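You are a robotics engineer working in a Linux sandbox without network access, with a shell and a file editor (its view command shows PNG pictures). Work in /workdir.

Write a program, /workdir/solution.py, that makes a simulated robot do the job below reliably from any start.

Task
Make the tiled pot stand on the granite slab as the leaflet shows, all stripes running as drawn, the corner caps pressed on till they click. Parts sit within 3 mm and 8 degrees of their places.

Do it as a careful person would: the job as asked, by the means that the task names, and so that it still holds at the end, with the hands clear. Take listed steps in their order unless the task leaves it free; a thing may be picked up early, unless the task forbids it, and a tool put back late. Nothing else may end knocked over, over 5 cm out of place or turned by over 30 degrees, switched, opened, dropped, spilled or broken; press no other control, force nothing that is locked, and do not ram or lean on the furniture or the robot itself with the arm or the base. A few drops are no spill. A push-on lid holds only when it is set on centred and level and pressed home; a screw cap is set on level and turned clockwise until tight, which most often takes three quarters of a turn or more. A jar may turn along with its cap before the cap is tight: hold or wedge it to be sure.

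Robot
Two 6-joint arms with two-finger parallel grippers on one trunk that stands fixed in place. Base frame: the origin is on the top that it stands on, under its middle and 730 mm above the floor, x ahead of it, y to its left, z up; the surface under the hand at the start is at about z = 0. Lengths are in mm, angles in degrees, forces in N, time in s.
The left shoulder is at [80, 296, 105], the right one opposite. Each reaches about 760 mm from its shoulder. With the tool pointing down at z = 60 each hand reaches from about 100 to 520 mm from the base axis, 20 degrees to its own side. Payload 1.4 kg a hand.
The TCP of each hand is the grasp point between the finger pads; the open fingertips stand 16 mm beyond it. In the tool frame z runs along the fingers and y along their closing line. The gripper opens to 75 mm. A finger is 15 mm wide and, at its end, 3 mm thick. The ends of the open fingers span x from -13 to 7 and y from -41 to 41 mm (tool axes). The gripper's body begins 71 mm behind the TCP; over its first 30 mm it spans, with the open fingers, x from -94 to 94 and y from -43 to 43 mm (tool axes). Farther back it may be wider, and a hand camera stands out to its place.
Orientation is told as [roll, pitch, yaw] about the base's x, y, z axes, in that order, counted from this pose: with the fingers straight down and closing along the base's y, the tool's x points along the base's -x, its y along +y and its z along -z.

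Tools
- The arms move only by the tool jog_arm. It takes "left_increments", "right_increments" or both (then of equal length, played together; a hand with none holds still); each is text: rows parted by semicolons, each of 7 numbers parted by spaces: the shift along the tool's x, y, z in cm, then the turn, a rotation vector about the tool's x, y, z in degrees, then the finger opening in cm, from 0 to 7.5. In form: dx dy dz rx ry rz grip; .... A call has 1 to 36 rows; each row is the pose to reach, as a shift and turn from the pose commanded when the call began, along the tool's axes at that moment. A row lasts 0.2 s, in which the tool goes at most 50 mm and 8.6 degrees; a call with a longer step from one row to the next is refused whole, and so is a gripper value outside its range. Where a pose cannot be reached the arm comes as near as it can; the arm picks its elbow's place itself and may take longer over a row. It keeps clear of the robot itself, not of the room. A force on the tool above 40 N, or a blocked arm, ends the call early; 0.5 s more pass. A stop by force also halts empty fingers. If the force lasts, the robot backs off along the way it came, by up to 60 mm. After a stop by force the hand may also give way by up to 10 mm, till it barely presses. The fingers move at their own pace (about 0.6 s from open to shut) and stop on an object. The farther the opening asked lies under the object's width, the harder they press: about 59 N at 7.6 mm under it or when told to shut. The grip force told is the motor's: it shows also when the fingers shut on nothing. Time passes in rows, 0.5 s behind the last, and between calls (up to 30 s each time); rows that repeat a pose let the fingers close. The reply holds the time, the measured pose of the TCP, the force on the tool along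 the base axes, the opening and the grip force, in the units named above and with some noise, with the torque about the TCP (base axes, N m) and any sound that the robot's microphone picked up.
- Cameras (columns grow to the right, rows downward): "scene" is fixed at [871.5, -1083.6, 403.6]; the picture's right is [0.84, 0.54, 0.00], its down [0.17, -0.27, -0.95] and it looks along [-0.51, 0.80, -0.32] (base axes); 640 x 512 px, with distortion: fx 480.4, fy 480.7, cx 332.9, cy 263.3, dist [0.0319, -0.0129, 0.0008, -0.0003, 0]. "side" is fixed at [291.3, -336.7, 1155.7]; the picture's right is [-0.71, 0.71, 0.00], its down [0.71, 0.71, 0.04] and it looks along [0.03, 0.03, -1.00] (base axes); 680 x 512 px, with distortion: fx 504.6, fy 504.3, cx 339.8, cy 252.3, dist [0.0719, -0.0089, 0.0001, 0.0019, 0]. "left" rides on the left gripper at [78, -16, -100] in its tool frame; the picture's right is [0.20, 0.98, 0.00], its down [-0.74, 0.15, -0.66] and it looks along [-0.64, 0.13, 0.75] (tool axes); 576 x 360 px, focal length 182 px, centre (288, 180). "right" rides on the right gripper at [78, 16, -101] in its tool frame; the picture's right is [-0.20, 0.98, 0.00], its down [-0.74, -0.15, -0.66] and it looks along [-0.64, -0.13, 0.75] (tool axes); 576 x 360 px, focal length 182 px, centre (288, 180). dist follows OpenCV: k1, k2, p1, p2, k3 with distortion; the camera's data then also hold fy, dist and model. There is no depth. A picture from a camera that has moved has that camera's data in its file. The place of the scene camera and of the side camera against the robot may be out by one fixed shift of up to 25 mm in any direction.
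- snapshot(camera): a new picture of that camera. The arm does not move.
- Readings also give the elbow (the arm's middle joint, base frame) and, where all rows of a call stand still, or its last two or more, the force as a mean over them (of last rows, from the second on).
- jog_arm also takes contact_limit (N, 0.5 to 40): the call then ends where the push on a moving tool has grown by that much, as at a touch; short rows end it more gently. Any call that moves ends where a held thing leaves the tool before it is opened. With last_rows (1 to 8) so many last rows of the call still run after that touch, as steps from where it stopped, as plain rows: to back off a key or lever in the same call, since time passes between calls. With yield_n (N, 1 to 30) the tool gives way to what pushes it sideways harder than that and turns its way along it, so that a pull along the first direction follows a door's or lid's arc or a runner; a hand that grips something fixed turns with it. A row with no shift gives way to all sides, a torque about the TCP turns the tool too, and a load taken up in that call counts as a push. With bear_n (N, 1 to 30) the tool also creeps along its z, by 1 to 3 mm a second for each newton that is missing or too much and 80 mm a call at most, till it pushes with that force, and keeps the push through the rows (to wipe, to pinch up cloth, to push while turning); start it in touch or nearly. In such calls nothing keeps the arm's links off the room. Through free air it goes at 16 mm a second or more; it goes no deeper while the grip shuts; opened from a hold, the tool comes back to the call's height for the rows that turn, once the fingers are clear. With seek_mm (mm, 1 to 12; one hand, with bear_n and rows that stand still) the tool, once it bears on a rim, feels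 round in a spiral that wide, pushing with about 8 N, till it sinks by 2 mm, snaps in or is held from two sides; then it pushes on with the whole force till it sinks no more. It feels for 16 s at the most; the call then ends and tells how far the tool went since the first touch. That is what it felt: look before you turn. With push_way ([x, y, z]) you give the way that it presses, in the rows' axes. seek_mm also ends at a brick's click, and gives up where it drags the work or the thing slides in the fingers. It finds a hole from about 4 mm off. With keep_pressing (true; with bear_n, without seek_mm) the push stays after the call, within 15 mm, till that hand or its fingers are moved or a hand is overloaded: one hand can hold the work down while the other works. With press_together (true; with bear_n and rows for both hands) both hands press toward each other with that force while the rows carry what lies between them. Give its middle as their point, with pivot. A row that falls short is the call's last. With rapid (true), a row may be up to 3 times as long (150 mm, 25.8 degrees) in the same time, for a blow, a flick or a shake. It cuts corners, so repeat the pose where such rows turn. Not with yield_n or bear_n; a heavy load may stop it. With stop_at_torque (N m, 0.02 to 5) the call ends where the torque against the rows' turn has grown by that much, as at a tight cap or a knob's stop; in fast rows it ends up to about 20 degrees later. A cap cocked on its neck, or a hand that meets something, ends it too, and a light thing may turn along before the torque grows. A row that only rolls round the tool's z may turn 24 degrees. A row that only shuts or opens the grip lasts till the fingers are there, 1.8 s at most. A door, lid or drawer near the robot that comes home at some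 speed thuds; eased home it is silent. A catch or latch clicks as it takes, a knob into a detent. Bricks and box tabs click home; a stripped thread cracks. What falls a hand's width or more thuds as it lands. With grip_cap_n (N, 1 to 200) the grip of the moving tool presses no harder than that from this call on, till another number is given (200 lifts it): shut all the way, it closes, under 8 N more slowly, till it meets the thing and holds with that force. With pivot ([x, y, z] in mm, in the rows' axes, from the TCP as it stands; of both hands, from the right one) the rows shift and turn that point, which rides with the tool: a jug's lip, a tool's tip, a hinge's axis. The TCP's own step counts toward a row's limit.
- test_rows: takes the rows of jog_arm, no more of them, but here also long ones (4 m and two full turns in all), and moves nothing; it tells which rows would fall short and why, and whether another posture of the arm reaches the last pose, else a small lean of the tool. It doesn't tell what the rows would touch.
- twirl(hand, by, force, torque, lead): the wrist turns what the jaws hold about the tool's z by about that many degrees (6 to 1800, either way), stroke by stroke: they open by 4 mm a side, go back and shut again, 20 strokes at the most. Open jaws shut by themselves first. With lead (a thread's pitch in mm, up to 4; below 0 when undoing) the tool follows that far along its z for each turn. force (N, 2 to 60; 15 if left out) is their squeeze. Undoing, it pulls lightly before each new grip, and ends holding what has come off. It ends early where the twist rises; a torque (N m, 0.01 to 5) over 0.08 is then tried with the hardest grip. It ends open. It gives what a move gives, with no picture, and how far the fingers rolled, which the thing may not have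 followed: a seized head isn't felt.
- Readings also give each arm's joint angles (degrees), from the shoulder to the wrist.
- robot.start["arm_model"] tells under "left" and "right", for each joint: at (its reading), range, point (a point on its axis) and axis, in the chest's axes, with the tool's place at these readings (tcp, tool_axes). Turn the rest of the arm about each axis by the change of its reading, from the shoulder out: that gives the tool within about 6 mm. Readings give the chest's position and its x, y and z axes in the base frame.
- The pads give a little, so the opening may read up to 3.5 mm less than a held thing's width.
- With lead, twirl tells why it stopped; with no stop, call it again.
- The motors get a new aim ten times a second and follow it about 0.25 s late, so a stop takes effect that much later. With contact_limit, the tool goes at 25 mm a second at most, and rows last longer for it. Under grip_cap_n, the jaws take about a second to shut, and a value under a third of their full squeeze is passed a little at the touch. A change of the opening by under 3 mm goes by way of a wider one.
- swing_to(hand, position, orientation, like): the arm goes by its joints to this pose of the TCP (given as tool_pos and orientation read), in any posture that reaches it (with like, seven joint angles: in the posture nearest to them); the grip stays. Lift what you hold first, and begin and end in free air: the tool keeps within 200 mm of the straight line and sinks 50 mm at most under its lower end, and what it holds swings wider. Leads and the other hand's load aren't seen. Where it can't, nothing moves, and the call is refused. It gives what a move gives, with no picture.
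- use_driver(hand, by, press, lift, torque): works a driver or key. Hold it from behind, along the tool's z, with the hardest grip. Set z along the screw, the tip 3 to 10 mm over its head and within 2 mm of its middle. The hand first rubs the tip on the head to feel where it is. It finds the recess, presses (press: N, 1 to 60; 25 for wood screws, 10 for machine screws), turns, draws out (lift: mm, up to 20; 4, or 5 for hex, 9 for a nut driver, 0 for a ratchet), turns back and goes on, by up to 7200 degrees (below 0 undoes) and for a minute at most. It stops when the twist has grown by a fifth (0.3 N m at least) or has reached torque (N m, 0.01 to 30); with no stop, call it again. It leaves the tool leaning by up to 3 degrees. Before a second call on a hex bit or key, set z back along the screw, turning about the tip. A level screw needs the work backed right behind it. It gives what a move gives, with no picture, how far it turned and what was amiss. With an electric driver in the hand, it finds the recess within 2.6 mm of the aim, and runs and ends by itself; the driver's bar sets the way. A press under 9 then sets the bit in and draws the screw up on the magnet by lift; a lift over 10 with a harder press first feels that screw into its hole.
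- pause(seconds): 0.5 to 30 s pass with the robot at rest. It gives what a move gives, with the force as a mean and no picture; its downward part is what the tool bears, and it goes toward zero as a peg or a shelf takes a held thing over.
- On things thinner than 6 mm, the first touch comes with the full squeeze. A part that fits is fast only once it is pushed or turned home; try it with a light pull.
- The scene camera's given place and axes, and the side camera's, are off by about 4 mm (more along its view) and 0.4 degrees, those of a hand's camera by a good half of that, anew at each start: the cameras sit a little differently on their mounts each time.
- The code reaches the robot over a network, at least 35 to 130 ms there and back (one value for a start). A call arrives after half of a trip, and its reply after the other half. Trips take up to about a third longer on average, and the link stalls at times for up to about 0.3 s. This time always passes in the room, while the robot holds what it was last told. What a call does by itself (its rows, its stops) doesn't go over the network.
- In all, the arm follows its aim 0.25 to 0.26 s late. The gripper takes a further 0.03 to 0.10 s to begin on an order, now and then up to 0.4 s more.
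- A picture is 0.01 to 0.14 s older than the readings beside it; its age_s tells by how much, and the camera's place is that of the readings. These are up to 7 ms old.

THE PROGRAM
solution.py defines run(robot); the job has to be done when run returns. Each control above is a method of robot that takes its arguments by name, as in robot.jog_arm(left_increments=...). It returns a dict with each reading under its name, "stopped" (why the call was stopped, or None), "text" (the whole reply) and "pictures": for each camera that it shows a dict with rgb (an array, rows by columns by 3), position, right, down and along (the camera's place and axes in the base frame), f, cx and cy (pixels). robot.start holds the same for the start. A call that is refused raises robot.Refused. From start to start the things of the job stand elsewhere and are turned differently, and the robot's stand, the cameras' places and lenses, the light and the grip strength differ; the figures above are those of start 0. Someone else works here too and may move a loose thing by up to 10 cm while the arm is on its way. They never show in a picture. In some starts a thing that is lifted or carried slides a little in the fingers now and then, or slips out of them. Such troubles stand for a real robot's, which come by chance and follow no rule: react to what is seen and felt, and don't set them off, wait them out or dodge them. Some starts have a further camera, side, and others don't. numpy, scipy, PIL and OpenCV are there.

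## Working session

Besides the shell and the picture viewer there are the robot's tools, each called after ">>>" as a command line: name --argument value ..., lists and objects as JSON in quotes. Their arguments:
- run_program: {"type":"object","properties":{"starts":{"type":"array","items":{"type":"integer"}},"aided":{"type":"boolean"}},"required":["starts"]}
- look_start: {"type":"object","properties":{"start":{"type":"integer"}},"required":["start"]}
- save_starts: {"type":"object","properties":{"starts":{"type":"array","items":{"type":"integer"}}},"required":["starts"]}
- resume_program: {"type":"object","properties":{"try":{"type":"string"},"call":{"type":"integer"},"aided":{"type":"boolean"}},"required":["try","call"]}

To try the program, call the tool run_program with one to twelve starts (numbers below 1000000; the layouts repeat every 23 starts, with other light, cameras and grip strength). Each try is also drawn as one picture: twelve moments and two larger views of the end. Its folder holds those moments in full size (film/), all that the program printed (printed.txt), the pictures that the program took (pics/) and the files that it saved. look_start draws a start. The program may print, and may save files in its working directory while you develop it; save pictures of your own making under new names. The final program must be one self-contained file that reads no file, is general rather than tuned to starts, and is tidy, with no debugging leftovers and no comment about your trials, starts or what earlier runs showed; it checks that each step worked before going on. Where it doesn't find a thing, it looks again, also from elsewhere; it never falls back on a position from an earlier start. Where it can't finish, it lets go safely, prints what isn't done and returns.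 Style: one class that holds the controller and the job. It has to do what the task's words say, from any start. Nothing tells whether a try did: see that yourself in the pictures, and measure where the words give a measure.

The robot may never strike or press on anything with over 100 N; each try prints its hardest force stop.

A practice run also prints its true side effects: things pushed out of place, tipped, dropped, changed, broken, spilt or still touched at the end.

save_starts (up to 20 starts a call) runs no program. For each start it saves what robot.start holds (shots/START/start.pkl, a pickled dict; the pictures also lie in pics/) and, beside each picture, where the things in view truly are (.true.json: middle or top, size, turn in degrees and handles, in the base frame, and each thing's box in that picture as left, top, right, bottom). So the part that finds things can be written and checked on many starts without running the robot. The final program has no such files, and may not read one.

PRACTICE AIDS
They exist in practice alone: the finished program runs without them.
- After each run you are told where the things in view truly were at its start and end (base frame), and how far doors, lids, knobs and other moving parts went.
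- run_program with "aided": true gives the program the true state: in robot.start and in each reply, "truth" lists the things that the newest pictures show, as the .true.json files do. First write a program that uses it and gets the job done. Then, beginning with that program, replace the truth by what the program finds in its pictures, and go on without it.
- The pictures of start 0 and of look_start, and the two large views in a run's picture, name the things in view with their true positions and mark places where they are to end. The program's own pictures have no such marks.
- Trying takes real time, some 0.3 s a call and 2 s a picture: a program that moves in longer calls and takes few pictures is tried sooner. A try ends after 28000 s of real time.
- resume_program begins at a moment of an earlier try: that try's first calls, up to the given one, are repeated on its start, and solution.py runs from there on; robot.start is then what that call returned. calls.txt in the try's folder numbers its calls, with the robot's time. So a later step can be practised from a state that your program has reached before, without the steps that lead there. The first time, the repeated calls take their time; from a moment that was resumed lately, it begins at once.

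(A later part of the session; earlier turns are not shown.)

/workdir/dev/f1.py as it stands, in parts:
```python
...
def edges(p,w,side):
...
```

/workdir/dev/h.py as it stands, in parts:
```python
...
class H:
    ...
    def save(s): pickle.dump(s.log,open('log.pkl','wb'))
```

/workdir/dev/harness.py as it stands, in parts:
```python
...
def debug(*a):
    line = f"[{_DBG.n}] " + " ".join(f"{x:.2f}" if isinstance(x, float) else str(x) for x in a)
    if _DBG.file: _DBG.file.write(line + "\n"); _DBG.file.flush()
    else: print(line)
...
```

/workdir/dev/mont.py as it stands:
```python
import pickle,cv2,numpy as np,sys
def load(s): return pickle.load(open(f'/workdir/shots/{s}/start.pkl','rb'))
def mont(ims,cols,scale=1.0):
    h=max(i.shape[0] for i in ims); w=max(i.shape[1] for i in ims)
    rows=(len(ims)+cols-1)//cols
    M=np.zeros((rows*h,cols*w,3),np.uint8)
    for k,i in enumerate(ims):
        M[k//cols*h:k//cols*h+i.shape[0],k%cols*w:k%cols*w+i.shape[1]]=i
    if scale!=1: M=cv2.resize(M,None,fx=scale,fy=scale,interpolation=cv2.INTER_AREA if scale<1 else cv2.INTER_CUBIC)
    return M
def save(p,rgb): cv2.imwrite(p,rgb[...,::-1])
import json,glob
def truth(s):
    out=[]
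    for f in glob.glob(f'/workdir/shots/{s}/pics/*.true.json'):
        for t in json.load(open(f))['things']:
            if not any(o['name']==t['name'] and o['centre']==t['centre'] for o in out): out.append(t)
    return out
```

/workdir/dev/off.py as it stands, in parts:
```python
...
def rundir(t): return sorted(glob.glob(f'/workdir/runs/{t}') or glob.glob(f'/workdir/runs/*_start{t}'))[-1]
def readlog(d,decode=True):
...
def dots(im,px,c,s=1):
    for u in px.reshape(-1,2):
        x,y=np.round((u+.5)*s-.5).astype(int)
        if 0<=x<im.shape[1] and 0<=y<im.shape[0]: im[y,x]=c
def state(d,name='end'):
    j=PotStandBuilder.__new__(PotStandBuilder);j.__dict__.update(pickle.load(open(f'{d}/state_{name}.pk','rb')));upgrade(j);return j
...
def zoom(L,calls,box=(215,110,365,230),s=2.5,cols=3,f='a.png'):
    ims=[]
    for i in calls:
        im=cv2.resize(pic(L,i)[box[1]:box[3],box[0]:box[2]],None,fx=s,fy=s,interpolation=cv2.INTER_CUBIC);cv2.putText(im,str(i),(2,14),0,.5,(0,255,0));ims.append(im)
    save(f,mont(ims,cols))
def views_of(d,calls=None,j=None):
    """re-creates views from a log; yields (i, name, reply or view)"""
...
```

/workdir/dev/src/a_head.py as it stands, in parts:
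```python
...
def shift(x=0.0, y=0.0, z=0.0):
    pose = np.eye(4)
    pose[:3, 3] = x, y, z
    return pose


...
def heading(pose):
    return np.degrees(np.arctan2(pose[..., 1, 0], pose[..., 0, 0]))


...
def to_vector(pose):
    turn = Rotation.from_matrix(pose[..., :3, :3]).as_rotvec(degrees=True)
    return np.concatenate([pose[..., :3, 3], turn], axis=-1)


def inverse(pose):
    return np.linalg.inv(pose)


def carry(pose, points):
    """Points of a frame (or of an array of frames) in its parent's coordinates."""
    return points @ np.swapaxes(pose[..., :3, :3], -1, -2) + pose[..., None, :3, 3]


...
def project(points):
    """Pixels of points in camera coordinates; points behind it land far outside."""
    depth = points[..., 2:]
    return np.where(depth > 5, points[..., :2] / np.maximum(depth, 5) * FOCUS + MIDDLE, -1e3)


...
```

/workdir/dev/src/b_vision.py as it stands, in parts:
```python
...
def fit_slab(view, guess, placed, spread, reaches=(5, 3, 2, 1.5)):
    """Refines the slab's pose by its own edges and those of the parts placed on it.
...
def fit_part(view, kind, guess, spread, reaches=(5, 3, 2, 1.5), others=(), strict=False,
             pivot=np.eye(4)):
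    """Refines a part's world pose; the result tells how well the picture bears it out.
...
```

```bash
cd /workdir/runs; cat > ../dev/v.sh <<'E'
#!/bin/bash
# v.sh dir from to [pattern to drop]
awk -F'[][]' -v a=$2 -v b=$3 '$2>=a && $2<=b' /workdir/runs/$1/debug.txt | grep -Ev "^\[[0-9]+\] (models|${4:-zzz})" | sed -E 's/\[\([0-9]+, .*//; s/ +/ /g; s/\[ /[/g; s/ \]/]/g' | awk '{k=$1 $2 $3; if(k!=p || $2!="no")print; p=k}' | cut -c1-170
E
chmod +x ../dev/v.sh; ../dev/v.sh 009_start4 50 400 'descend|slab \[|held|opened|closed' | head -150
```

```text
[52] leaflet 520.00 -40.00 0.00 0.73 0.28
[52] choose cap right [127.28 -446.17] tilt 0.00 3.19
[55] part cap [1.46 1.51 1.17 -0.04 0.11 -0.] z 0.67 0.90 1.00
[57] part cap [-1.17 -0.59 -0.57 0.09 -0.17 0.] z 0.10 0.92 1.00
[57] pick miss [0.26 2.89 -0.55] [0.1 0.1 0.9]
[61] MISS cap 0 [0.25 5.71 31.39 0.51 -0.01 -1.02] [0.7 -0.2 -0.7]
[63] MISS cap 1 [0.3 0.06 11.27 0.18 -0.01 -0.13] [-0.1 0.7 0.2]
[65] MISS cap 2 [0.09 -0.72 0.57 0.1 -0.2 0.14] [1.6 1.2 5.7]
[66] heard snap 1
[68] JUDGE cap [0.34 -0.69 0.95 -0.26 0.13 -0.] 0.96 1.00 True
[68] choose cap right [157.79 -290.2] tilt 12.00 3.12
[70] part cap [-1.33 0.78 0.32 -0.04 -0.09 0.] z 0.33 0.98 1.00
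[72] part cap [0.21 -0.17 0.26 -0.06 0.03 0.] z 0.59 0.92 1.00
[72] pick miss [-0.94 0.23 -0.38] [-0.9 -1.1 0.9]
[76] MISS cap 0 [1.92 3.33 30.78 0.49 0.26 -0.89] [-1.1 -0.8 -0.8]
[78] MISS cap 1 [-0.57 1.04 13.57 -0.08 0.04 -0.25] [0.1 -0.1 0.5]
[80] MISS cap 2 [0.13 0.19 2.15 -0.02 0.1 0.14] [-0.4 0.5 4.1]
[81] heard snap 2
[83] JUDGE cap [-0.05 0.25 3.91 -4.74 -4.72 -0.03] 0.64 1.00 False
[83] choose cap right [368.49 -145.18] tilt 0.00 -96.93
[85] part cap [-1.68 0.39 -1.86 4.09 5.22 0.] z 17.82 0.98 1.00
[87] part cap [1.61 -0.54 -1.41 -1.93 -4.76 -0.] z 16.42 0.96 1.00
[87] pick miss [0.03 0.7 2.69] [0.8 -0.4 0.9]
[89] part cap [0.06 -0.34 0.25 -0.13 -1.33 -0.] z 16.69 0.92 1.00
[89] pick miss [0. 0.7 -0.25] [-0.5 -0.6 -0.1]
[91] heard pop 1
[93] MISS cap 0 [2.49 -0.15 31.8 3.34 4.49 0.49] [0.4 -1.5 0.7]
[95] MISS cap 1 [0.09 0.37 11.73 0.21 0.39 -0.11] [0.8 -0.1 0.7]
[97] MISS cap 2 [-0.02 0.96 0.37 -0.05 0.08 -0.23] [0.4 1.3 2.2]
[98] heard snap 2
[100] JUDGE cap [-0.06 0.69 1.14 0.73 -0.15 0.] 0.98 1.00 True
[100] choose cap right [468.6 -160.95] tilt 12.00 4.33
[102] part cap [-0.9 -1.13 -0.27 -0.08 -0.12 0.] z -1.27 0.98 1.00
[104] part cap [-0.49 2.17 -0.37 -0.06 -0.03 0.] z -1.65 1.00 1.00
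[104] pick miss [-0.23 -2.38 2.8] [0.5 0.4 0.7]
[106] part cap [-0.07 0.23 0.02 -0.02 0.02 0.] z -1.64 0.98 1.00
[106] pick miss [-0.05 -0.07 0.09] [0.3 -0.5 0.3]
[110] MISS cap 0 [-2.09 -4.15 36.34 -0.45 4.28 -1.2] [-2.3 -2. -1.3]
[112] MISS cap 1 [-0.93 0.73 10.8 0.11 0.47 0.01] [0.2 0.2 0.7]
[114] MISS cap 2 [-0.33 -0.21 1.2 -0.09 0.13 0.1] [0.5 -0.8 3.4]
[117] JUDGE cap [0.88 -0.32 -0.39 -0.63 -0.61 -0.] 1.00 1.00 True
[119] part cap [-0.56 -1.89 1.65 -4.74 1.39 -0.02] z 17.65 0.79 1.00
[120] heard snap 3
[120] pressed [2. -0.1 10.] [0.13 -0.01 2.7] [-0.09 0.09 -2.7] (0, 0, 0)
[121] choose cap right [474.66 -210.23] tilt 0.00 5.34
[123] part cap [-0.85 0.74 0.46 0.01 0.08 -0.] z -0.07 0.92 1.00
[125] part cap [-0.95 1.82 -0.09 -0.05 -0.04 0.] z -0.16 0.98 1.00
[125] pick miss [1.15 -1.67 1.52] [-0.2 -0.7 1.9]
[127] part cap [-0.15 0.33 -0.38 0.04 0.12 0.] z -0.55 0.96 1.00
[127] pick miss [-0.29 -0.91 0.01] [-0.7 0.2 0.3]
[131] MISS cap 0 [1.61 -0.05 28.44 -5.1 -2.2 0.5] [1.1 -0.7 -0.6]
[133] MISS cap 1 [1.14 -1.13 10.86 -0.04 -0.21 -0.08] [-0.2 0.4 0.6]
[135] MISS cap 2 [0.55 -0.04 0.31 -0.02 0.26 -0.13] [0.3 -0.2 5.5]
[138] JUDGE cap [0.47 0.3 0.53 0.92 0.58 0.] 0.94 1.00 True
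[140] part cap [-0.7 1.05 0.66 1.31 -0.03 -0.] z 16.66 0.92 1.00
[141] heard snap 4
[141] pressed [1.2 -1.2 12.2] [-0.15 0.8 2.29] [0.8 0.18 -2.29] (0, 0, 0)
[142] choose strip right [291.56 -332.64] tilt 0.00 2.46
[144] part strip [-0.6 0.26 0.82 -0.1 -0.17 0.] z 0.78 1.00 1.00
[146] part strip [-0.2 0.94 -0.49 0.01 -0.05 0.29] z 0.29 0.99 1.00
[146] pick miss [-1.23 -1.16 0.97] [1.1 0.5 0.1]
[150] MISS strip 0 [1.27 -0.75 31.49 0.11 -0.2 0.18] [-0.8 -0.1 -0.8]
[152] MISS strip 1 [-0.73 0.61 11.9 0.87 0.18 0.18] [-0.2 -0.2 0.3]
[154] MISS strip 2 [1.14 0.61 -0.28 -0.26 0.1 -0.03] [0.9 0.1 6.7]
[157] JUDGE strip [0.85 0.12 0.27 3.31 0.48 -0.17] 0.91 0.90 False
[157] choose strip right [277.79 -144.48] tilt 0.00 -97.49
[159] part strip [1.3 -0.57 0.24 5.96 -0.18 -0.05] z 18.06 0.84 0.88
[161] part strip [-0.5 2.29 -1.87 -0.07 -0.48 0.4] z 16.58 0.91 0.84
[161] pick miss [0.97 -2.42 1.24] [-0.7 0.4 1.1]
[163] part strip [-0.09 -0.02 -0.08 -0.99 0.01 -0.02] z 16.50 0.91 0.86
[163] pick miss [-1.36 -0.59 0.11] [0. -0.4 0.6]
[167] MISS strip 0 [-30.71 3.42 30.36 -0.09 -1.22 -0.41] [-0.6 -1.4 -0.7]
[169] MISS strip 0 [-29.17 3.17 32.59 -0.3 -1.05 0.15] [-3.1 -1.3 -0.6]
[171] MISS strip 0 [2.99 -3.6 31.89 0.39 -0.27 0.18] [-0.8 -1.4 -1.]
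[173] MISS strip 1 [1.58 -0.43 14.3 0.09 -0.13 -0.05] [0.2 0.1 0.3]
[175] MISS strip 2 [-0.09 0.13 1.32 -0.01 -0.38 -0.15] [1.1 1.6 6.7]
[178] JUDGE strip [-0.1 -1.05 0.9 1.48 -0.52 -0.67] 0.81 0.76 True
[178] choose strip right [309.18 -232.35] tilt 0.00 4.02
[180] part strip [-0.45 -0.48 1.01 -0.27 -0.19 -0.04] z 0.77 1.00 1.00
[182] part strip [-0.42 1.62 -0.22 -0. 0.07 0.25] z 0.55 1.00 1.00
[182] pick miss [-1.07 -1.56 -0.21] [0.2 0.1 1.2]
[186] MISS strip 0 [-0.44 -2.44 31.57 -0.48 -0.02 0.16] [0.2 -1.2 0.4]
[188] MISS strip 1 [-0.71 -0.04 11.33 0.33 -0.15 -0.06] [-0.9 0.1 0.5]
[190] MISS strip 2 [-0.24 0.12 -0.1 -0.18 -0.26 0.05] [-0.3 -0.2 9.7]
[193] JUDGE strip [-0.46 0.34 1.94 4.63 0.65 -0.29] 0.84 0.90 False
[193] choose strip right [276.93 -144.4] tilt 0.00 -96.00
[195] part strip [0.74 0.03 -0.18 6.63 0.11 -0.05] z 19.20 0.81 0.89
[197] part strip [-0.04 1.41 -2.69 -1.01 -1.27 0.35] z 16.84 0.90 0.83
[197] pick miss [-0.53 -1.3 2.45] [1.1 -0.9 0.2]
[199] part strip [-0.09 -0.06 -0.09 -1.5 0.22 0.15] z 16.74 0.90 0.86
[199] pick miss [-0.36 0.49 0.2] [-0.1 -0.4 1.]
[203] MISS strip 0 [1.4 2.74 29.49 0.18 -0.89 -0.65] [0. -2.1 -0.7]
[205] MISS strip 1 [-1.15 0.32 13.05 0.17 -0.73 -0.15] [-0.7 0.4 0.4]
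[207] MISS strip 2 [0.28 0.41 1.83 -0.11 0.1 0.03] [0.3 -0.1 6.4]
[210] JUDGE strip [0.11 -0.79 0.63 -0.3 0.72 0.01] 0.92 0.65 True
[210] choose strip right [481.23 -370.75] tilt 12.00 5.29
[212] part strip [0.86 0.63 2.24 -0.06 -0.12 -0.84] z 0.76 1.00 1.00
[214] part strip [1.6 -2.16 -0.44 -0.05 0.07 0.36] z 0.31 1.00 1.00
[214] pick miss [-1.51 3.08 2.85] [-0.3 0.2 -0.1]
[216] part strip [-0.36 0.33 -0.09 0.17 0.11 0.08] z 0.22 0.98 1.00
[216] pick miss [0.74 -0.18 1.16] [0.5 -1.2 1.3]
[220] MISS strip 0 [3.88 0.2 30.61 0.03 -1.3 -0.65] [1. 0.5 -0.6]
[222] MISS strip 1 [0.42 0.27 12.01 -0.14 0.43 -0.09] [0.4 -0.3 0.4]
[224] MISS strip 2 [0.83 -0.84 1.52 -0.19 -0.45 -0.] [0.7 -0.2 4.5]
[227] JUDGE strip [1.15 -0.92 2.16 -4.85 -0.54 -0.19] 0.80 0.81 False
[227] choose strip right [369.83 -57.25] tilt 12.00 -93.79
[229] part strip [3.78 0.34 2.86 -3.48 -1.69 -0.45] z 22.73 0.83 0.85
[231] part strip [-2.26 -0.87 -1.76 -5.26 -0.17 0.34] z 21.03 0.77 0.85
[231] pick miss [2.39 -0.78 0.61] [0.1 0.6 -0.1]
[235] MISS strip 0 [5.08 -3.63 30.54 0.45 -1.34 0.85] [0.6 0.2 -0.5]
[237] MISS strip 1 [-2.07 2.25 12.81 0.35 0.29 0.02] [0.1 -1. 3.6]
[239] MISS strip 2 [-0.19 -0.31 12.77 0.2 0.32 -0.1] [0.3 -0.2 15.8]
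[241] MISS strip 3 [-0.3 0.01 10.24 -0.06 -0.35 0.1] [-0.8 -0.8 15.7]
[243] MISS strip 4 [1.7 -0.44 3.2 -0.23 -0.78 -0.56] [0.1 -0.5 9.]
[246] JUDGE strip [-0.11 -0.41 1.08 -3.66 -0.68 -0.28] 0.89 0.76 False
[246] choose strip right [278.61 -143.97] tilt 0.00 -93.94
[248] part strip [-0.45 0.76 0.01 -8.33 -0.3 -0.21] z 17.80 0.80 0.78
[250] part strip [28.69 -4.22 19.95 -2.52 2.5 1.59] z 38.68 0.46 0.78
[250] pick miss [-27.73 5.64 -21.38] [0. -0.2 0.5]
[252] part strip [-16.97 2.06 -2.86 -1.34 -10.42 -3.04] z 35.93 0.56 0.65
[252] choose strip right [267.6 13.37] tilt 12.00 -92.91
[254] part strip [-23.79 2.5 -2.56 3.83 1.45 -3.13] z 29.17 0.37 0.13
[256] search strip right 54.57 14
[258] search strip right 15.29 16
[258] choose strip right [197.84 -49.91] tilt 12.00 -93.85
[260] part strip [-9.71 5.82 7.81 0.25 5.16 1.24] z 29.33 0.80 0.54
[260] choose strip right [309.29 -146.37] tilt 12.00 -93.54
[262] part strip [37.15 -5.86 32. -12.16 10.6 -0.98] z 71.95 0.37 0.68
[263] JUDGE strip [0.41 0.66 3. 5.19 0.61 -0.27] 0.82 0.88 False
[263] choose strip right [278.46 -144.52] tilt 0.00 -93.96
[265] part strip [0.78 1.03 0.78 7.49 1.06 -0.06] z 20.23 0.81 0.74
[267] part strip [-1.44 1.18 2.7 5.13 3.84 0.23] z 23.17 0.60 0.84
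[267] pick miss [0.67 -0.98 -1.99] [0.3 -0.2 0.5]
[269] part strip [-0.79 1.56 -1.7 2.14 -2.4 0.74] z 22.13 0.75 0.79
[269] pick miss [0.22 -2.17 0.97] [-1.3 0.2 0.1]
[271] choose strip right [277.08 -140.99] tilt 12.00 -93.95
[274] part strip [-2.51 0.55 1.55 -3.17 -0.09 -0.28] z 23.91 0.85 0.75
[276] part strip [0.52 -0.62 -3.12 0.02 -1.02 0.22] z 20.72 0.87 0.66
[276] pick miss [-1.14 0.99 2.96] [-0.2 -0.1 0.2]
[278] part strip [0.04 0.24 -0.37 -0.18 -0.21 0.14] z 20.44 0.87 0.68
[278] pick miss [-0.14 0.11 0.54] [0. -0.5 0.4]
[280] choose strip right [277.65 25.96] tilt 12.00 -93.46
[283] part strip [37.03 -2.86 -4.04 -5.94 -0.19 -3.23] z 21.63 0.36 0.29
[283] choose strip right [275.05 -140.34] tilt 0.00 -93.31
[285] part strip [-0.68 -0.33 7.43 6.16 3.28 0.09] z 27.48 0.57 0.71
[287] part strip [1.32 -0.5 -6.2 -6.32 -3.14 -0.07] z 21.49 0.85 0.57
[287] pick miss [-1.09 -1.23 8.11] [0.4 -0.7 0.4]
[289] part strip [1.4 0.28 -2.86 1.68 -1.11 -0.01] z 18.78 0.85 0.62
[289] pick miss [-2.15 0.09 4.04] [-0.1 -0.2 0.2]
[291] part strip [0.32 0.03 -0.37 0.07 -0.47 0.03] z 18.43 0.88 0.62
```

```bash
cd /workdir/runs; ../dev/v.sh 009_start2 50 700 'descend|slab \[|held|opened|closed|part |MISS [a-z]* [01] |pick miss|search' | head -150
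```

```text
[50] leaflet 520.00 -55.00 0.00 0.67 0.24
[50] choose cap right [243.8 -373.96] tilt 0.00 3.36
[63] MISS cap 2 [-0.1 0.86 1.1 2.16 6.04 0.04] [1.3 -0.1 7.]
[64] heard snap 1
[66] JUDGE cap [0.64 0.41 1.01 -0.69 -0.32 -0.] 0.96 1.00 True
[66] choose cap right [331.6 -349.62] tilt 0.00 3.06
[80] MISS cap 2 [-0.51 -0.53 0.26 0.08 -0.02 0.3] [0.7 -0.9 6.7]
[81] heard snap 2
[83] JUDGE cap [-0.23 -0.24 1.29 -0.07 0.33 0.] 0.96 1.00 True
[83] choose cap right [460.98 -161.74] tilt 12.00 3.84
[95] MISS cap 2 [1.45 0.11 -0.92 -0.09 -0.33 0.21] [0.4 0.5 6.]
[96] heard snap 3
[98] JUDGE cap [0.52 0.21 0.14 -0.66 -0.56 -0.] 1.00 1.00 True
[98] choose cap right [483.84 -225.38] tilt 12.00 5.09
[112] MISS cap 2 [-0.08 0.78 6.24 0.02 -0.1 0.11] [0.7 -0.6 6.]
[114] MISS cap 3 [-0.29 -0.3 0.7 0.29 0.51 -0.05] [-0.5 -0.5 6.5]
[117] JUDGE cap [0.81 -0.45 -0.27 -0.44 -0.47 -0.] 0.98 1.00 True
[120] pressed [2.4 1.8 6.6] [0.93 0.38 -0.] [-0.05 1.01 0.] (0, 0, 0)
[121] heard snap 4
[121] choose strip right [154.36 -149.28] tilt 0.00 2.55
[133] MISS strip 2 [0.18 0.13 0.58 0.25 0.42 -0.14] [1. 1.6 5.8]
[136] JUDGE strip [0.1 0.32 0.43 1.92 0.26 0.05] 0.96 0.76 True
[136] choose strip right [352.72 -257.14] tilt 0.00 2.82
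[150] MISS strip 2 [0.7 -0.09 2.16 0.16 0.31 -0.13] [2.3 0.5 3.1]
[153] JUDGE strip [0.77 -0.37 2.61 -1.45 1.23 -0.16] 0.79 0.67 False
[153] choose strip right [316.76 37.49] tilt 12.00 -96.00
[157] choose strip right [229.99 -18.38] tilt 12.00 -96.30
[159] choose strip right [339.03 22.79] tilt 22.00 -95.28
[162] JUDGE strip [-0.22 -0.44 0.51 -0.25 -0.31 -0.19] 0.87 0.85 True
[164] choose strip right [232.77 -49.45] tilt 12.00 -96.39
[166] choose strip right [222.58 -55.45] tilt 12.00 -96.45
[170] choose strip right [280.08 8.79] tilt 12.00 -96.06
[175] choose strip right [317.14 28.29] tilt 22.00 -95.33
[179] choose strip right [227.23 -15.72] tilt 12.00 -96.23
[181] choose strip right [342.95 24.96] tilt 22.00 -94.73
[183] choose strip left [363.29 20.7] tilt 22.00 -92.89
[186] choose strip left [283.72 37.98] tilt 22.00 -95.22
[194] choose strip right [320.96 38.98] tilt 12.00 -95.08
[204] choose strip right [319.98 38.99] tilt 0.00 -95.94
[217] MISS strip 2 [1.09 -0.91 -2.21 -1.19 -1.19 0.45] [1.3 1.2 6.9]
[220] JUDGE strip [0.82 -0.6 -1.27 -0.49 -0.63 0.13] 0.92 0.94 True
[222] choose strip right [404. -55.51] tilt 22.00 -93.99
[230] choose strip right [403.96 -102.96] tilt 12.00 -94.20
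[232] choose strip right [410.96 -54.] tilt 12.00 -94.60
[238] choose strip right [404.02 -57.21] tilt 22.00 -93.25
[245] choose strip right [241.36 -59.81] tilt 0.00 -95.79
[247] choose strip right [406.57 -61.57] tilt 12.00 -94.92
[255] choose strip right [224.29 -52.76] tilt 0.00 -94.89
[263] choose strip right [226.28 -52.01] tilt 12.00 -95.59
[278] MISS strip 2 [-1.16 0.76 1.27 0.27 0.27 -0.25] [-1.1 -0.2 4.7]
[281] JUDGE strip [-0.72 0.73 1.07 3.29 -0.1 -0.22] 0.89 0.96 False
[281] choose strip right [315.33 -141.96] tilt 0.00 -94.23
[283] choose strip right [404.99 -55.34] tilt 22.00 -92.65
[292] JUDGE strip [-0.27 0.33 1.93 -2.45 1.18 0.41] 0.89 0.93 True
[292] choose centre right [467.34 -44.35] tilt 12.00 4.39
[308] MISS centre 2 [-0.44 0.63 3.96 0.39 0.15 0.16] [0.7 -0.8 6.5]
[310] MISS centre 3 [0.01 0.04 4.14 0.34 -0.44 0.18] [0.7 1.9 7.5]
[311] stopped right None []
[312] MISS centre 4 [0.53 0. 3.95 0.18 -0.79 0.48] [-2.8 -2.2 5.7]
[316] MISS centre 5 [0.8 -0.51 4.19 0.34 0.08 -0.1] [1.2 0. 7.7]
[318] MISS centre 6 [0.44 0.52 3.77 0.33 0.15 0.1] [0.4 -0.5 5.3]
[319] stopped right None []
[320] MISS centre 7 [0.8 1.04 3.16 1.67 -0.56 0.63] [-1.6 2. 7.4]
[330] MISS centre 2 [0.69 0.77 3.82 0.07 0.12 0.47] [0. -0.7 6.8]
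[332] MISS centre 3 [0.16 0.38 3.78 0.17 0.16 0.18] [1.5 -0.5 7.2]
[333] stopped right None []
[334] MISS centre 4 [0.46 1.14 3.28 1.95 -0.84 0.82] [-1.3 1.1 7.1]
[338] MISS centre 5 [0.65 -0.68 4.15 0.36 0.17 -0.12] [0.7 -0.3 6.5]
[340] MISS centre 6 [-0.81 0.71 3.86 0.14 0.27 0.09] [0.6 0.2 7.1]
[341] stopped right None []
[342] MISS centre 7 [-0.04 1.06 3.39 1.21 -1.05 0.57] [-0.5 0.1 6.]
[352] MISS centre 2 [-0.41 0.68 3.88 0.09 0.42 0.25] [1.4 -0.2 6.9]
[354] MISS centre 3 [-0.4 0.96 3.75 0.14 0.02 -0.06] [0.7 -1.5 7.7]
[355] stopped right None []
[356] MISS centre 4 [-0.14 0.94 3.91 0.11 -0.59 0.17] [-1.2 -1.7 4.8]
[360] MISS centre 5 [0.34 0.17 4.05 0.17 0.09 -0.13] [0.6 1.1 7.2]
[362] MISS centre 6 [-0.54 0.33 4.1 0.17 0.32 0.15] [1.4 0.5 8.7]
[363] stopped right None []
[364] MISS centre 7 [0.27 0.97 3.84 1.57 -2.47 0.05] [-0.9 -0.9 4.8]
[367] spot [240. -360.]
[373] choose centre right [239.68 -359.54] tilt 0.00 7.29
[385] MISS centre 2 [-0.02 0.11 1.26 0.04 0.34 0.11] [0.5 0.2 4.]
[388] JUDGE centre [-0.61 0.39 2.17 -0.18 0.24 0.26] 0.89 0.89 True
[388] choose grey left [251.25 391.26] tilt 12.00 4.15
[401] MISS grey 2 [-1.93 0.64 1.49 -0.34 -0.19 0.3] [0.3 -0.1 6.9]
[404] JUDGE grey [-1.2 0.81 1.98 -0.47 -0.92 0.48] 0.90 0.97 True
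[404] choose grey left [278.01 194.6] tilt 12.00 3.34
[416] slab sought None
[421] slab sought None
[423] slab sought None
[431] MISS grey 2 [-0.38 1.09 2.48 -0.09 0.01 0.3] [1.8 -1.4 1.5]
[434] JUDGE grey [-0.31 1.01 2.16 -0.79 -1.22 0.57] 0.97 0.96 True
[434] choose grey left [336.33 116.6] tilt 12.00 5.09
[450] slab sought None
[453] slab sought None
[457] slab sought None
[459] slab sought None
[467] slab sought None
[470] slab sought None
[472] spot [240. 360.]
[477] choose grey left [239.66 360.54] tilt 12.00 7.06
[487] slab sought None
[490] slab sought None
[498] slab sought None
[501] slab sought None
[507] slab sought None
[510] slab sought None
[512] spot [240. 360.]
[517] choose grey left [241.69 359.86] tilt 0.00 9.23
[529] slab sought None
[532] slab sought None
[540] slab sought None
[543] slab sought None
[549] slab sought None
[552] spot [120. 480.]
[557] choose grey left [120.5 480.14] tilt 12.00 10.12
[567] slab sought None
[570] slab sought None
[576] slab sought None
[579] slab sought None
[585] slab sought None
[588] slab sought None
[590] spot [120. 480.]
[595] choose grey left [120.35 481.77] tilt 0.00 13.73
[603] slab sought None
[605] slab sought None
[611] slab sought None
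[614] slab sought None
[620] slab sought None
[623] slab sought None
[625] spot [120. 480.]
[630] Traceback (most recent call last):
[631] cpu 192.73
```

```bash
cd /workdir/runs; ../dev/v.sh 009_start2 292 312 ; ../dev/v.sh 009_start2 373 388 'descend'; awk -F'[][]' '$2>=412 && $2<=460' 009_start2/debug.txt | grep -E "slab|MISS" | sed 's/  */ /g' | cut -c1-150
```

```text
[292] slab [-1.31 0.01 -0.21 -0.17 0.32 0.06] 335 0.68 
[292] JUDGE strip [-0.27 0.33 1.93 -2.45 1.18 0.41] 0.89 0.93 True
[292] choose centre right [467.34 -44.35] tilt 12.00 4.39
[294] part centre [0.1 -1.9 1.04 -0.14 0.13 -0.38] z 2.01 1.00 0.93
[295] descend [0.01 -0.62 -0.01 0.17 0.07 0.04] [0.19 0.69 0.34 0.49 0.62 0.42] [1.4 1.7 4.1]
[296] part centre [0.17 1.61 0.05 -0.1 -0.01 0.22] z 2.06 0.98 0.91
[296] pick miss [-2.52 -1.04 -5.44] [1.4 1.7 4.1]
[297] descend [-0.04 -0.2 -0.49 -0.08 -0.18 -0.16] [0.19 0.69 0.34 0.49 0.62 0.42] [1.1 0.4 0.4]
[298] part centre [0.22 0.19 0.11 -0. -0.02 0.09] z 2.17 0.99 0.90
[298] pick miss [-2.65 0.43 -4.17] [1.1 0.4 0.4]
[299] descend [-0.02 -0.09 0.38 0.22 0.15 0.26] [0.16 0.57 0.04 0.44 0.51 0.33] [0.8 -0.1 0.9]
[300] part centre [-0.25 -0.11 -0.39 -0.05 -0.02 -0.] z 1.78 0.99 0.91
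[300] pick miss [0.32 0.96 1.23] [0.8 -0.1 0.9]
[301] closed 47.10
[304] held [-1.09 -0.13 -0.23 0.05 -0.27 0.39] 0.98 [-1.11 -0.13 -0.2 0.1 -0.36 0.4] 0.98 0.87
[304] slab [1.95 0.56 0.46 -0.18 -0.03 -0.24] 468 0.74 
[304] MISS centre 0 [-0.77 0.56 28.28 -0.61 1.06 0.18] [1.6 1.8 -0.5]
[305] descend [-0.14 0.01 0.12 0.18 -0.23 -0.28] [0.15 0.52 0.27 0.58 0.6 0.49] [0.3 -1.3 -0.8]
[306] held [-1.03 -0.13 -0.31 0.02 -0.18 0.41] 0.99 [-1.02 -0.12 -0.33 0.02 -0.19 0.4] 0.99 0.87
[306] slab [-0.7 0.03 -0.14 0.15 -0.15 0.05] 425 0.69 
[306] MISS centre 1 [-0.24 0.33 9.72 -0.24 0.12 -0.06] [0.3 -1.3 -0.8]
[307] descend [0.09 0.46 0.14 0.26 0.26 -0.01] [0.07 0.53 0.34 0.69 0.46 0.32] [0.7 -0.8 6.5]
[308] held [-1.06 -0.12 -0.32 0.06 -0.1 0.29] 1.00 [-1.04 -0.11 -0.35 0.09 -0.09 0.31] 1.00 0.87
[308] slab [0.16 0.03 -0.83 -0.02 -0.06 0.05] 399 0.67 
[308] MISS centre 2 [-0.44 0.63 3.96 0.39 0.15 0.16] [0.7 -0.8 6.5]
[309] descend [0.03 0.84 -0.03 0.23 -0.02 0.05] [0.07 0.53 0.34 0.69 0.46 0.32] [0.7 1.9 7.5]
[310] held [-1.19 -0.14 -0.16 0.05 -0.14 0.32] 1.00 [-1.2 -0.14 -0.14 0.08 -0.17 0.35] 1.00 0.87
[310] slab [-0.17 0.17 0.47 0.04 0.01 -0.04] 401 0.67 
[310] MISS centre 3 [0.01 0.04 4.14 0.34 -0.44 0.18] [0.7 1.9 7.5]
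[311] stopped right None []
[312] held [-1.2 -0.14 -0.13 0.08 -0.23 0.33] 1.00 [-1.24 -0.14 -0.07 0.13 -0.28 0.35] 1.00 0.87
[312] slab [1.07 -1.06 -0.3 0.06 0.22 -0.38] 398 0.66 
[312] MISS centre 4 [0.53 0. 3.95 0.18 -0.79 0.48] [-2.8 -2.2 5.7]
[373] choose centre right [239.68 -359.54] tilt 0.00 7.29
[375] part centre [-0.05 -0.18 1.77 -0.04 -0.01 -0.36] z 1.77 1.00 0.93
[377] part centre [0.77 0.41 -0.17 0.06 -0.14 0.24] z 1.60 1.00 0.90
[377] pick miss [-0.85 0.26 0.64] [-0.2 -0.1 1.2]
[378] closed 47.00
[381] held [-0.56 -0.03 -0.22 0.16 0.13 -0.19] 0.99 [-0.55 0. -0.24 0.28 0.16 -0.14] 0.98 0.89
[381] slab [-0.42 -0.12 -0.43 -0.33 0.36 -0.01] 458 0.70 
[381] MISS centre 0 [-0.91 -2.05 32.57 0.73 -0.61 0.41] [-1.3 -1.8 -1.8]
[383] held [-0.51 -0.01 -0.3 0.2 0.09 -0.17] 1.00 [-0.5 0.03 -0.32 0.33 0.11 -0.13] 1.00 0.89
[383] slab [1.09 0.66 0.32 0.26 -0.34 0.12] 415 0.68 
[383] MISS centre 1 [-1.19 0.47 8.78 -0.3 0.25 0.09] [-0.6 -1.2 -0.9]
[385] held [-0.48 -0.01 -0.49 0.19 0.42 -0.15] 0.92 [-0.43 0.05 -0.65 0.34 0.63 -0.14] 0.92 0.89
[385] slab [0.06 0.1 -0.25 -0.08 0.02 -0.03] 377 0.63 
[385] MISS centre 2 [-0.02 0.11 1.26 0.04 0.34 0.11] [0.5 0.2 4.]
[386] opened 56.60
[388] slab [-0.49 -0.77 0.66 -0.04 0.23 -0.02] 500 0.71 
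[388] JUDGE centre [-0.61 0.39 2.17 -0.18 0.24 0.26] 0.89 0.89 True
[388] choose grey left [251.25 391.26] tilt 12.00 4.15
[412] slab [-1.65 0.11 -0.24 -0.2 0.37 -0.29] 457 0.63 [(336, 0.6), (355, 0.64), (38, 0.74)]
[412] MISS grey 0 [ 0.46 -2.55 30.71 -0.5 0.38 0.46] [-0.3 0.7 0.4]
[414] slab [-0.04 -0.43 -0.19 0.15 -0.18 0.16] 455 0.62 [(337, 0.55), (355, 0.66), (38, 1.0)]
[414] MISS grey 1 [ 2.1 0.96 8.93 0.43 0.08 -0.31] [ 0.2 0.2 -1.2]
[416] slab [-0.05 -0. -0.24 0.1 -0.07 0.05] 427 0.59 [(354, 0.47), (335, 0.66), (38, 1.0)]
[416] slab sought None
[419] slab [ 0.48 1.08 -0.19 -0.11 0.08 0.46] 481 0.66 [(277, 0.55), (381, 0.71), (35, 1.0), (35, 0.69)]
[421] slab [-0.31 -1.47 0.04 0.1 0.24 -0.52] 376 0.57 [(224, 0.5), (440, 0.6)]
[421] slab sought None
[423] slab [-0.03 0.42 0.33 0.31 0.03 -0.07] 462 0.63 [(275, 0.5), (389, 0.67), (35, 1.0), (35, 0.83)]
[423] slab sought None
[425] slab [ 0.25 -0.34 1.39 0.51 -0.57 -0.41] 572 0.65 [(347, 0.64), (497, 0.63), (38, 1.0)]
[427] slab [-1.51 -0.9 -0.05 0.42 0.99 -0.53] 358 0.62 [(355, 0.6), (220, 0.66)]
[427] MISS grey 0 [ 6.6 2.73 36.72 -1.42 -1.77 0.65] [-0.6 0.4 -1.4]
[429] slab [ 0.82 0.15 1. 0.09 -0.1 -0.01] 317 0.56 [(335, 0.53), (235, 0.59)]
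[429] MISS grey 1 [-0.77 1.96 4.29 0.67 0.5 0.41] [ 1.8 -1.7 -0.2]
[431] slab [ 0.23 0.01 -0.11 -0.1 -0.15 -0.04] 319 0.55 [(331, 0.52), (244, 0.6)]
[431] MISS grey 2 [-0.38 1.09 2.48 -0.09 0.01 0.3 ] [ 1.8 -1.4 1.5]
[434] slab [ 0.14 0.59 -0.36 0.08 0.86 -0.02] 396 0.62 [(361, 0.61), (273, 0.64)]
[446] slab [-0.6 -0.27 -0.5 -0.01 0.38 0.57] 467 0.61 [(338, 0.62), (384, 0.58), (38, 1.0)]
[446] MISS grey 0 [ 1.98 -0.58 33.73 -0.42 0.65 -0.61] [-1. 1.4 -0.7]
[448] slab [ 0.11 -0.1 0.07 0.01 -0.2 -0.02] 450 0.60 [(342, 0.56), (369, 0.6), (38, 1.0)]
[448] MISS grey 1 [ 1.87 0.64 8.61 0.23 -0.04 0.32] [ 0.6 0.5 -0.1]
[450] slab [ 0.25 0.15 -0.18 -0.09 -0.15 0.07] 423 0.58 [(351, 0.49), (346, 0.62), (38, 1.0)]
[450] slab sought None
[453] slab [ 0.93 1.07 -0.27 -0.24 -0.22 0.5 ] 468 0.62 [(274, 0.49), (405, 0.7), (35, 1.0), (35, 0.43)]
[453] slab sought None
[455] slab [ 1.25 0.67 2.14 0.2 -1.02 0.04] 651 0.68 [(351, 0.65), (570, 0.68), (38, 0.97)]
[457] slab [-0.7 -1.55 0.49 0.34 0.13 -0.14] 361 0.51 [(218, 0.5), (494, 0.51)]
[457] slab sought None
[459] slab [-0.68 0.38 -0.11 -0.08 -0.24 0.34] 471 0.63 [(274, 0.49), (406, 0.7), (35, 1.0), (35, 0.54)]
[459] slab sought None
```

```bash
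cd /workdir/dev; cat > t25.py <<'E'
from off import *
d=rundir('009_start2');L=readlog(d,False)
zoom(L,[308,310,385,387,416,450],box=(168,60,408,260),s=2,cols=3)
E
python3 t25.py; grep -n "" /workdir/runs/009_start2/calls.txt | sed -n '296,304p'
```

```text
296:296 642.7 s snapshot
297:297 647.3 s jog_arm
298:298 647.4 s snapshot
299:299 652.0 s jog_arm
300:300 652.1 s snapshot
301:301 654.3 s jog_arm
302:302 656.7 s jog_arm
303:303 658.7 s jog_arm
304:304 658.7 s snapshotTraceback (most recent call last):
  File "/workdir/dev/t25.py", line 3, in <module>
    zoom(L,[308,310,385,387,416,450],box=(168,60,408,260),s=2,cols=3)
    ~~~~^^^^^^^^^^^^^^^^^^^^^^^^^^^^^^^^^^^^^^^^^^^^^^^^^^^^^^^^^^^^^
  File "/workdir/dev/off.py", line 50, in zoom
    im=cv2.resize(pic(L,i)[box[1]:box[3],box[0]:box[2]],None,fx=s,fy=s,interpolation=cv2.INTER_CUBIC);cv2.putText(im,str(i),(2,14),0,.5,(0,255,0));ims.append(im)
                  ~~~^^^^^
  File "/workdir/dev/off.py", line 46, in pic
    p=list(L[i][2]['pictures'].values())[0]['rgb'];return p if p.ndim==3 else cv2.imdecode(p,1)
      ~~~~~~~~~~~~~~~~~~~~~~~~~~~~~~~~~~^^^
IndexError: list index out of range
```

```bash
cd /workdir/dev; sed -i 's/387/388/' t25.py; python3 t25.py
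```

```text
(no output)
```

View /workdir/dev/a.png

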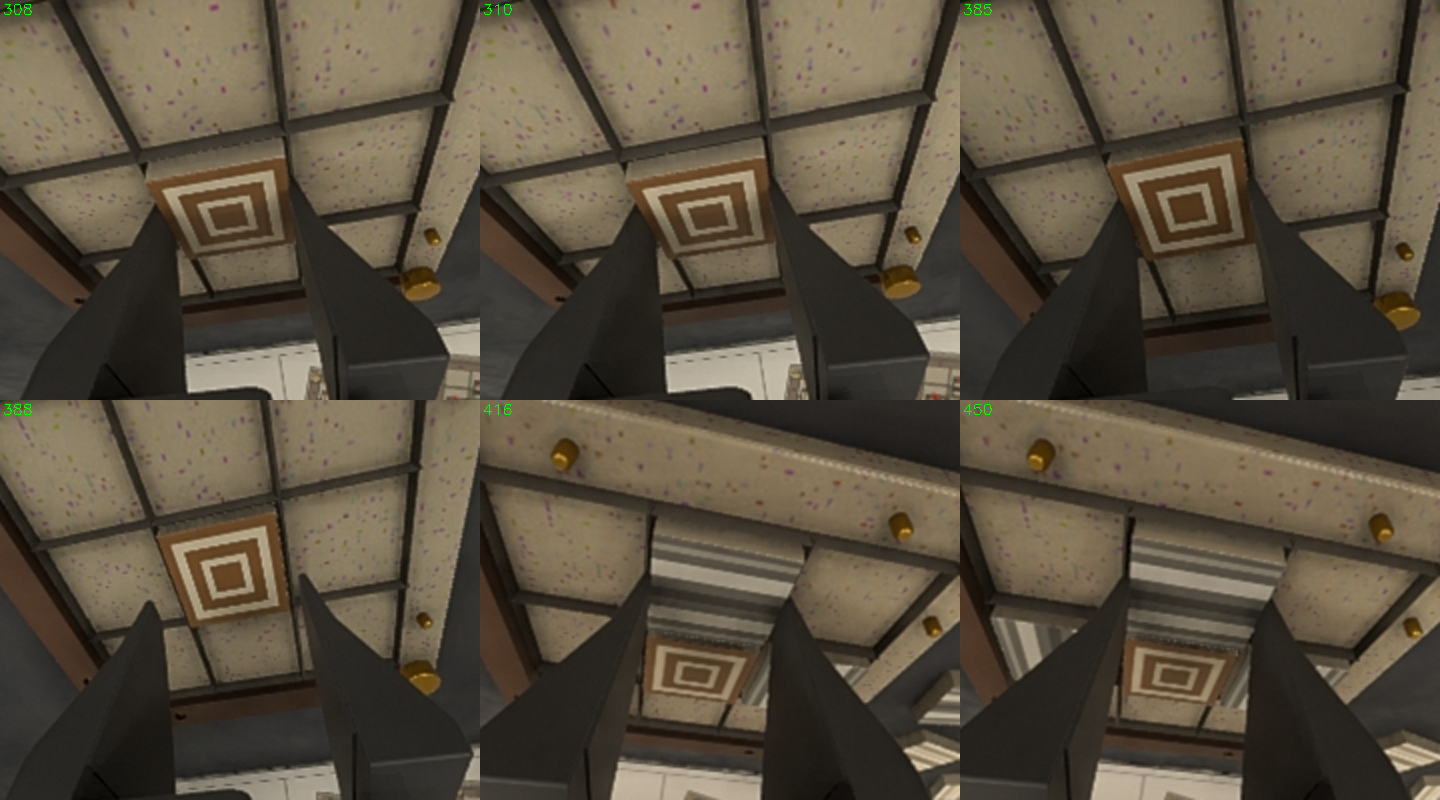

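```bash
cd /workdir/dev; cat > t25.py <<'E'
from off import *
import off
d=rundir('009_start2');j=state(d,'end')
print([(p.kind,p.pose[:2,3].round(1).tolist(),round(float(heading(p.pose)),1)) for p in j.placed]); print(j.slab[:2,3],heading(j.slab))
P=j.placed
real=[p for p in P if p.kind=='cap' or (p.kind=='strip' and ((j.slab@p.pose)[0,3]>380 or (j.slab@p.pose)[1,3]<-100))]
cen=[p for p in P if p.kind=='centre'][0]
ims=[]
for j,i,v in views_of(d,[306,308,310,312,383,385,388],j):
    for nm,pl in (('all',[p for p in P if p.kind in('cap','strip')]),('real',real),('caps',real[:4])):
        v.held=Record(kind='centre',pose=inverse(v.tool)@j.slab@cen.place@shift(z=2))
        f=fit_slab(v,j.slab,pl,(6,6,3,.4,.4,2),(7,3,2,1.5));S=v.camera@f.pose
        t=fit_part(v,'centre',S@cen.place@shift(z=9 if i in(306,383) else 2),(3,3,5,2,2,2),(6,4,2.5,1.5))
        print(i,nm,f.count,round(f.share,2),to_vector(inverse(j.slab)@S),'tile',to_vector(inverse(S@cen.place)@t.pose),round(t.share,2),round(float(v.swell),2))
    if i in (308,385):
        s=6;im=cv2.resize(v.image.astype(np.uint8),None,fx=s,fy=s,interpolation=cv2.INTER_CUBIC)
        dots(im,project(carry(f.pose,f.edges[:,:3])),(0,255,0),s)
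        ims.append(im[110*s:200*s,220*s:345*s])
save('a.png',mont(ims,2))
E
python3 t25.py
```

```text
[('cap', [-89.8, -89.3], 40.0), ('cap', [-89.9, 89.7], 70.0), ('cap', [90.3, -89.6], 30.0), ('cap', [90.9, 90.2], 40.0), ('strip', [-90.3, 0.1], 90.1), ('strip', [-0.2, 89.6], -0.2), ('strip', [90.6, 0.8], 90.1), ('strip', [-0.3, -89.7], 0.4), ('centre', [-0.6, 0.4], 0.3), ('grey', [-1.2, 52.8], 0.5), ('grey', [-0.3, -51.0], 0.6)]
[317.48 -52.7 ] -0.427616076967668
[0] heard snap 5
[0] heard snap 6
[0] heard snap 7
[0] heard snap 8
306 all 430 0.7 [-1.15  0.63  0.32 -0.03 -0.17  0.06] tile [-0.23  0.32  9.71 -0.3   0.1  -0.13] 0.99 -0.09
306 real 384 0.87 [-1.07  0.46  0.11 -0.07 -0.15  0.03] tile [-0.32  0.46  9.92 -0.27  0.08 -0.11] 0.99 -0.09
306 caps 232 0.77 [-1.09  0.46  0.31 -0.09 -0.22  0.04] tile [-0.27  0.46  9.72 -0.24  0.15 -0.12] 0.99 -0.09
308 all 402 0.67 [-0.98  0.64 -0.52 -0.04 -0.22  0.11] tile [-0.4   0.62  3.93  0.22  0.11  0.02] 1.0 -0.09
308 real 370 0.87 [-0.9   0.56 -0.69 -0.08 -0.12  0.07] tile [-0.52  0.69  4.1   0.27  0.01  0.06] 1.0 -0.09
308 caps 234 0.79 [-0.88  0.55 -0.53 -0.09 -0.27  0.06] tile [-0.48  0.69  3.93  0.27  0.14  0.06] 1.0 -0.09
310 all 402 0.67 [-1.15  0.81 -0.05 -0.   -0.22  0.07] tile [ 0.16  0.    4.03  0.07 -0.56 -0.  ] 0.99 -0.09
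310 real 377 0.88 [-1.03  0.68 -0.26 -0.05 -0.15  0.04] tile [-0.01  0.12  4.26  0.16 -0.63  0.01] 0.99 -0.09
310 caps 233 0.78 [-1.03  0.65 -0.08 -0.06 -0.27  0.04] tile [ 0.04  0.15  4.08  0.16 -0.51  0.01] 0.99 -0.09
312 all 408 0.68 [ 0.14 -0.33 -0.47  0.02 -0.21 -0.18] tile [ 0.49  0.05  3.97 -0.05 -0.65  0.14] 1.0 -0.09
312 real 379 0.88 [ 0.32 -0.48 -0.71 -0.02 -0.12 -0.23] tile [ 0.29  0.17  4.2  -0.02 -0.74  0.18] 1.0 -0.09
312 caps 235 0.79 [ 0.31 -0.5  -0.53 -0.03 -0.21 -0.22] tile [ 0.34  0.19  4.02 -0.   -0.65  0.18] 1.0 -0.09
383 all 434 0.7 [-0.6   1.11 -0.28 -0.06  0.1   0.06] tile [-1.47  0.45  8.88 -0.79  0.16 -0.12] 0.99 -0.09
383 real 359 0.84 [-0.88  1.13 -0.12 -0.02  0.01  0.03] tile [-1.15  0.45  8.73 -0.82  0.25 -0.09] 0.99 -0.09
383 caps 216 0.7 [-0.82  1.12  0.22 -0.11 -0.23  0.03] tile [-1.1   0.42  8.39 -0.75  0.48 -0.09] 0.99 -0.09
385 all 398 0.67 [-0.65  1.24 -0.45 -0.11  0.12  0.05] tile [-0.27  0.05  1.39 -0.57  0.41 -0.13] 0.93 -0.07
385 real 342 0.83 [-0.93  1.19 -0.31 -0.04 -0.03  0.04] tile [ 0.04  0.13  1.27 -0.64  0.56 -0.11] 0.93 -0.08
385 caps 211 0.72 [-0.88  1.19 -0.02 -0.11 -0.24  0.04] tile [ 0.06  0.11  0.97 -0.58  0.76 -0.11] 0.93 -0.08
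388 all 450 0.69 [-1.18  0.42  0.36 -0.32  0.3  -0.19] tile [-0.48  0.31  2.11  0.04 -0.08  0.29] 0.88 -0.04
388 real 400 0.85 [-1.53  0.53  0.83  0.04  0.17 -0.05] tile [ 0.05  0.33  1.46 -0.21 -0.09  0.17] 0.89 -0.05
388 caps 235 0.73 [-1.46  0.53  1.31 -0.09 -0.1  -0.02] tile [-0.43  0.35  1.65 -0.14  0.68  0.29] 0.89 -0.03
```

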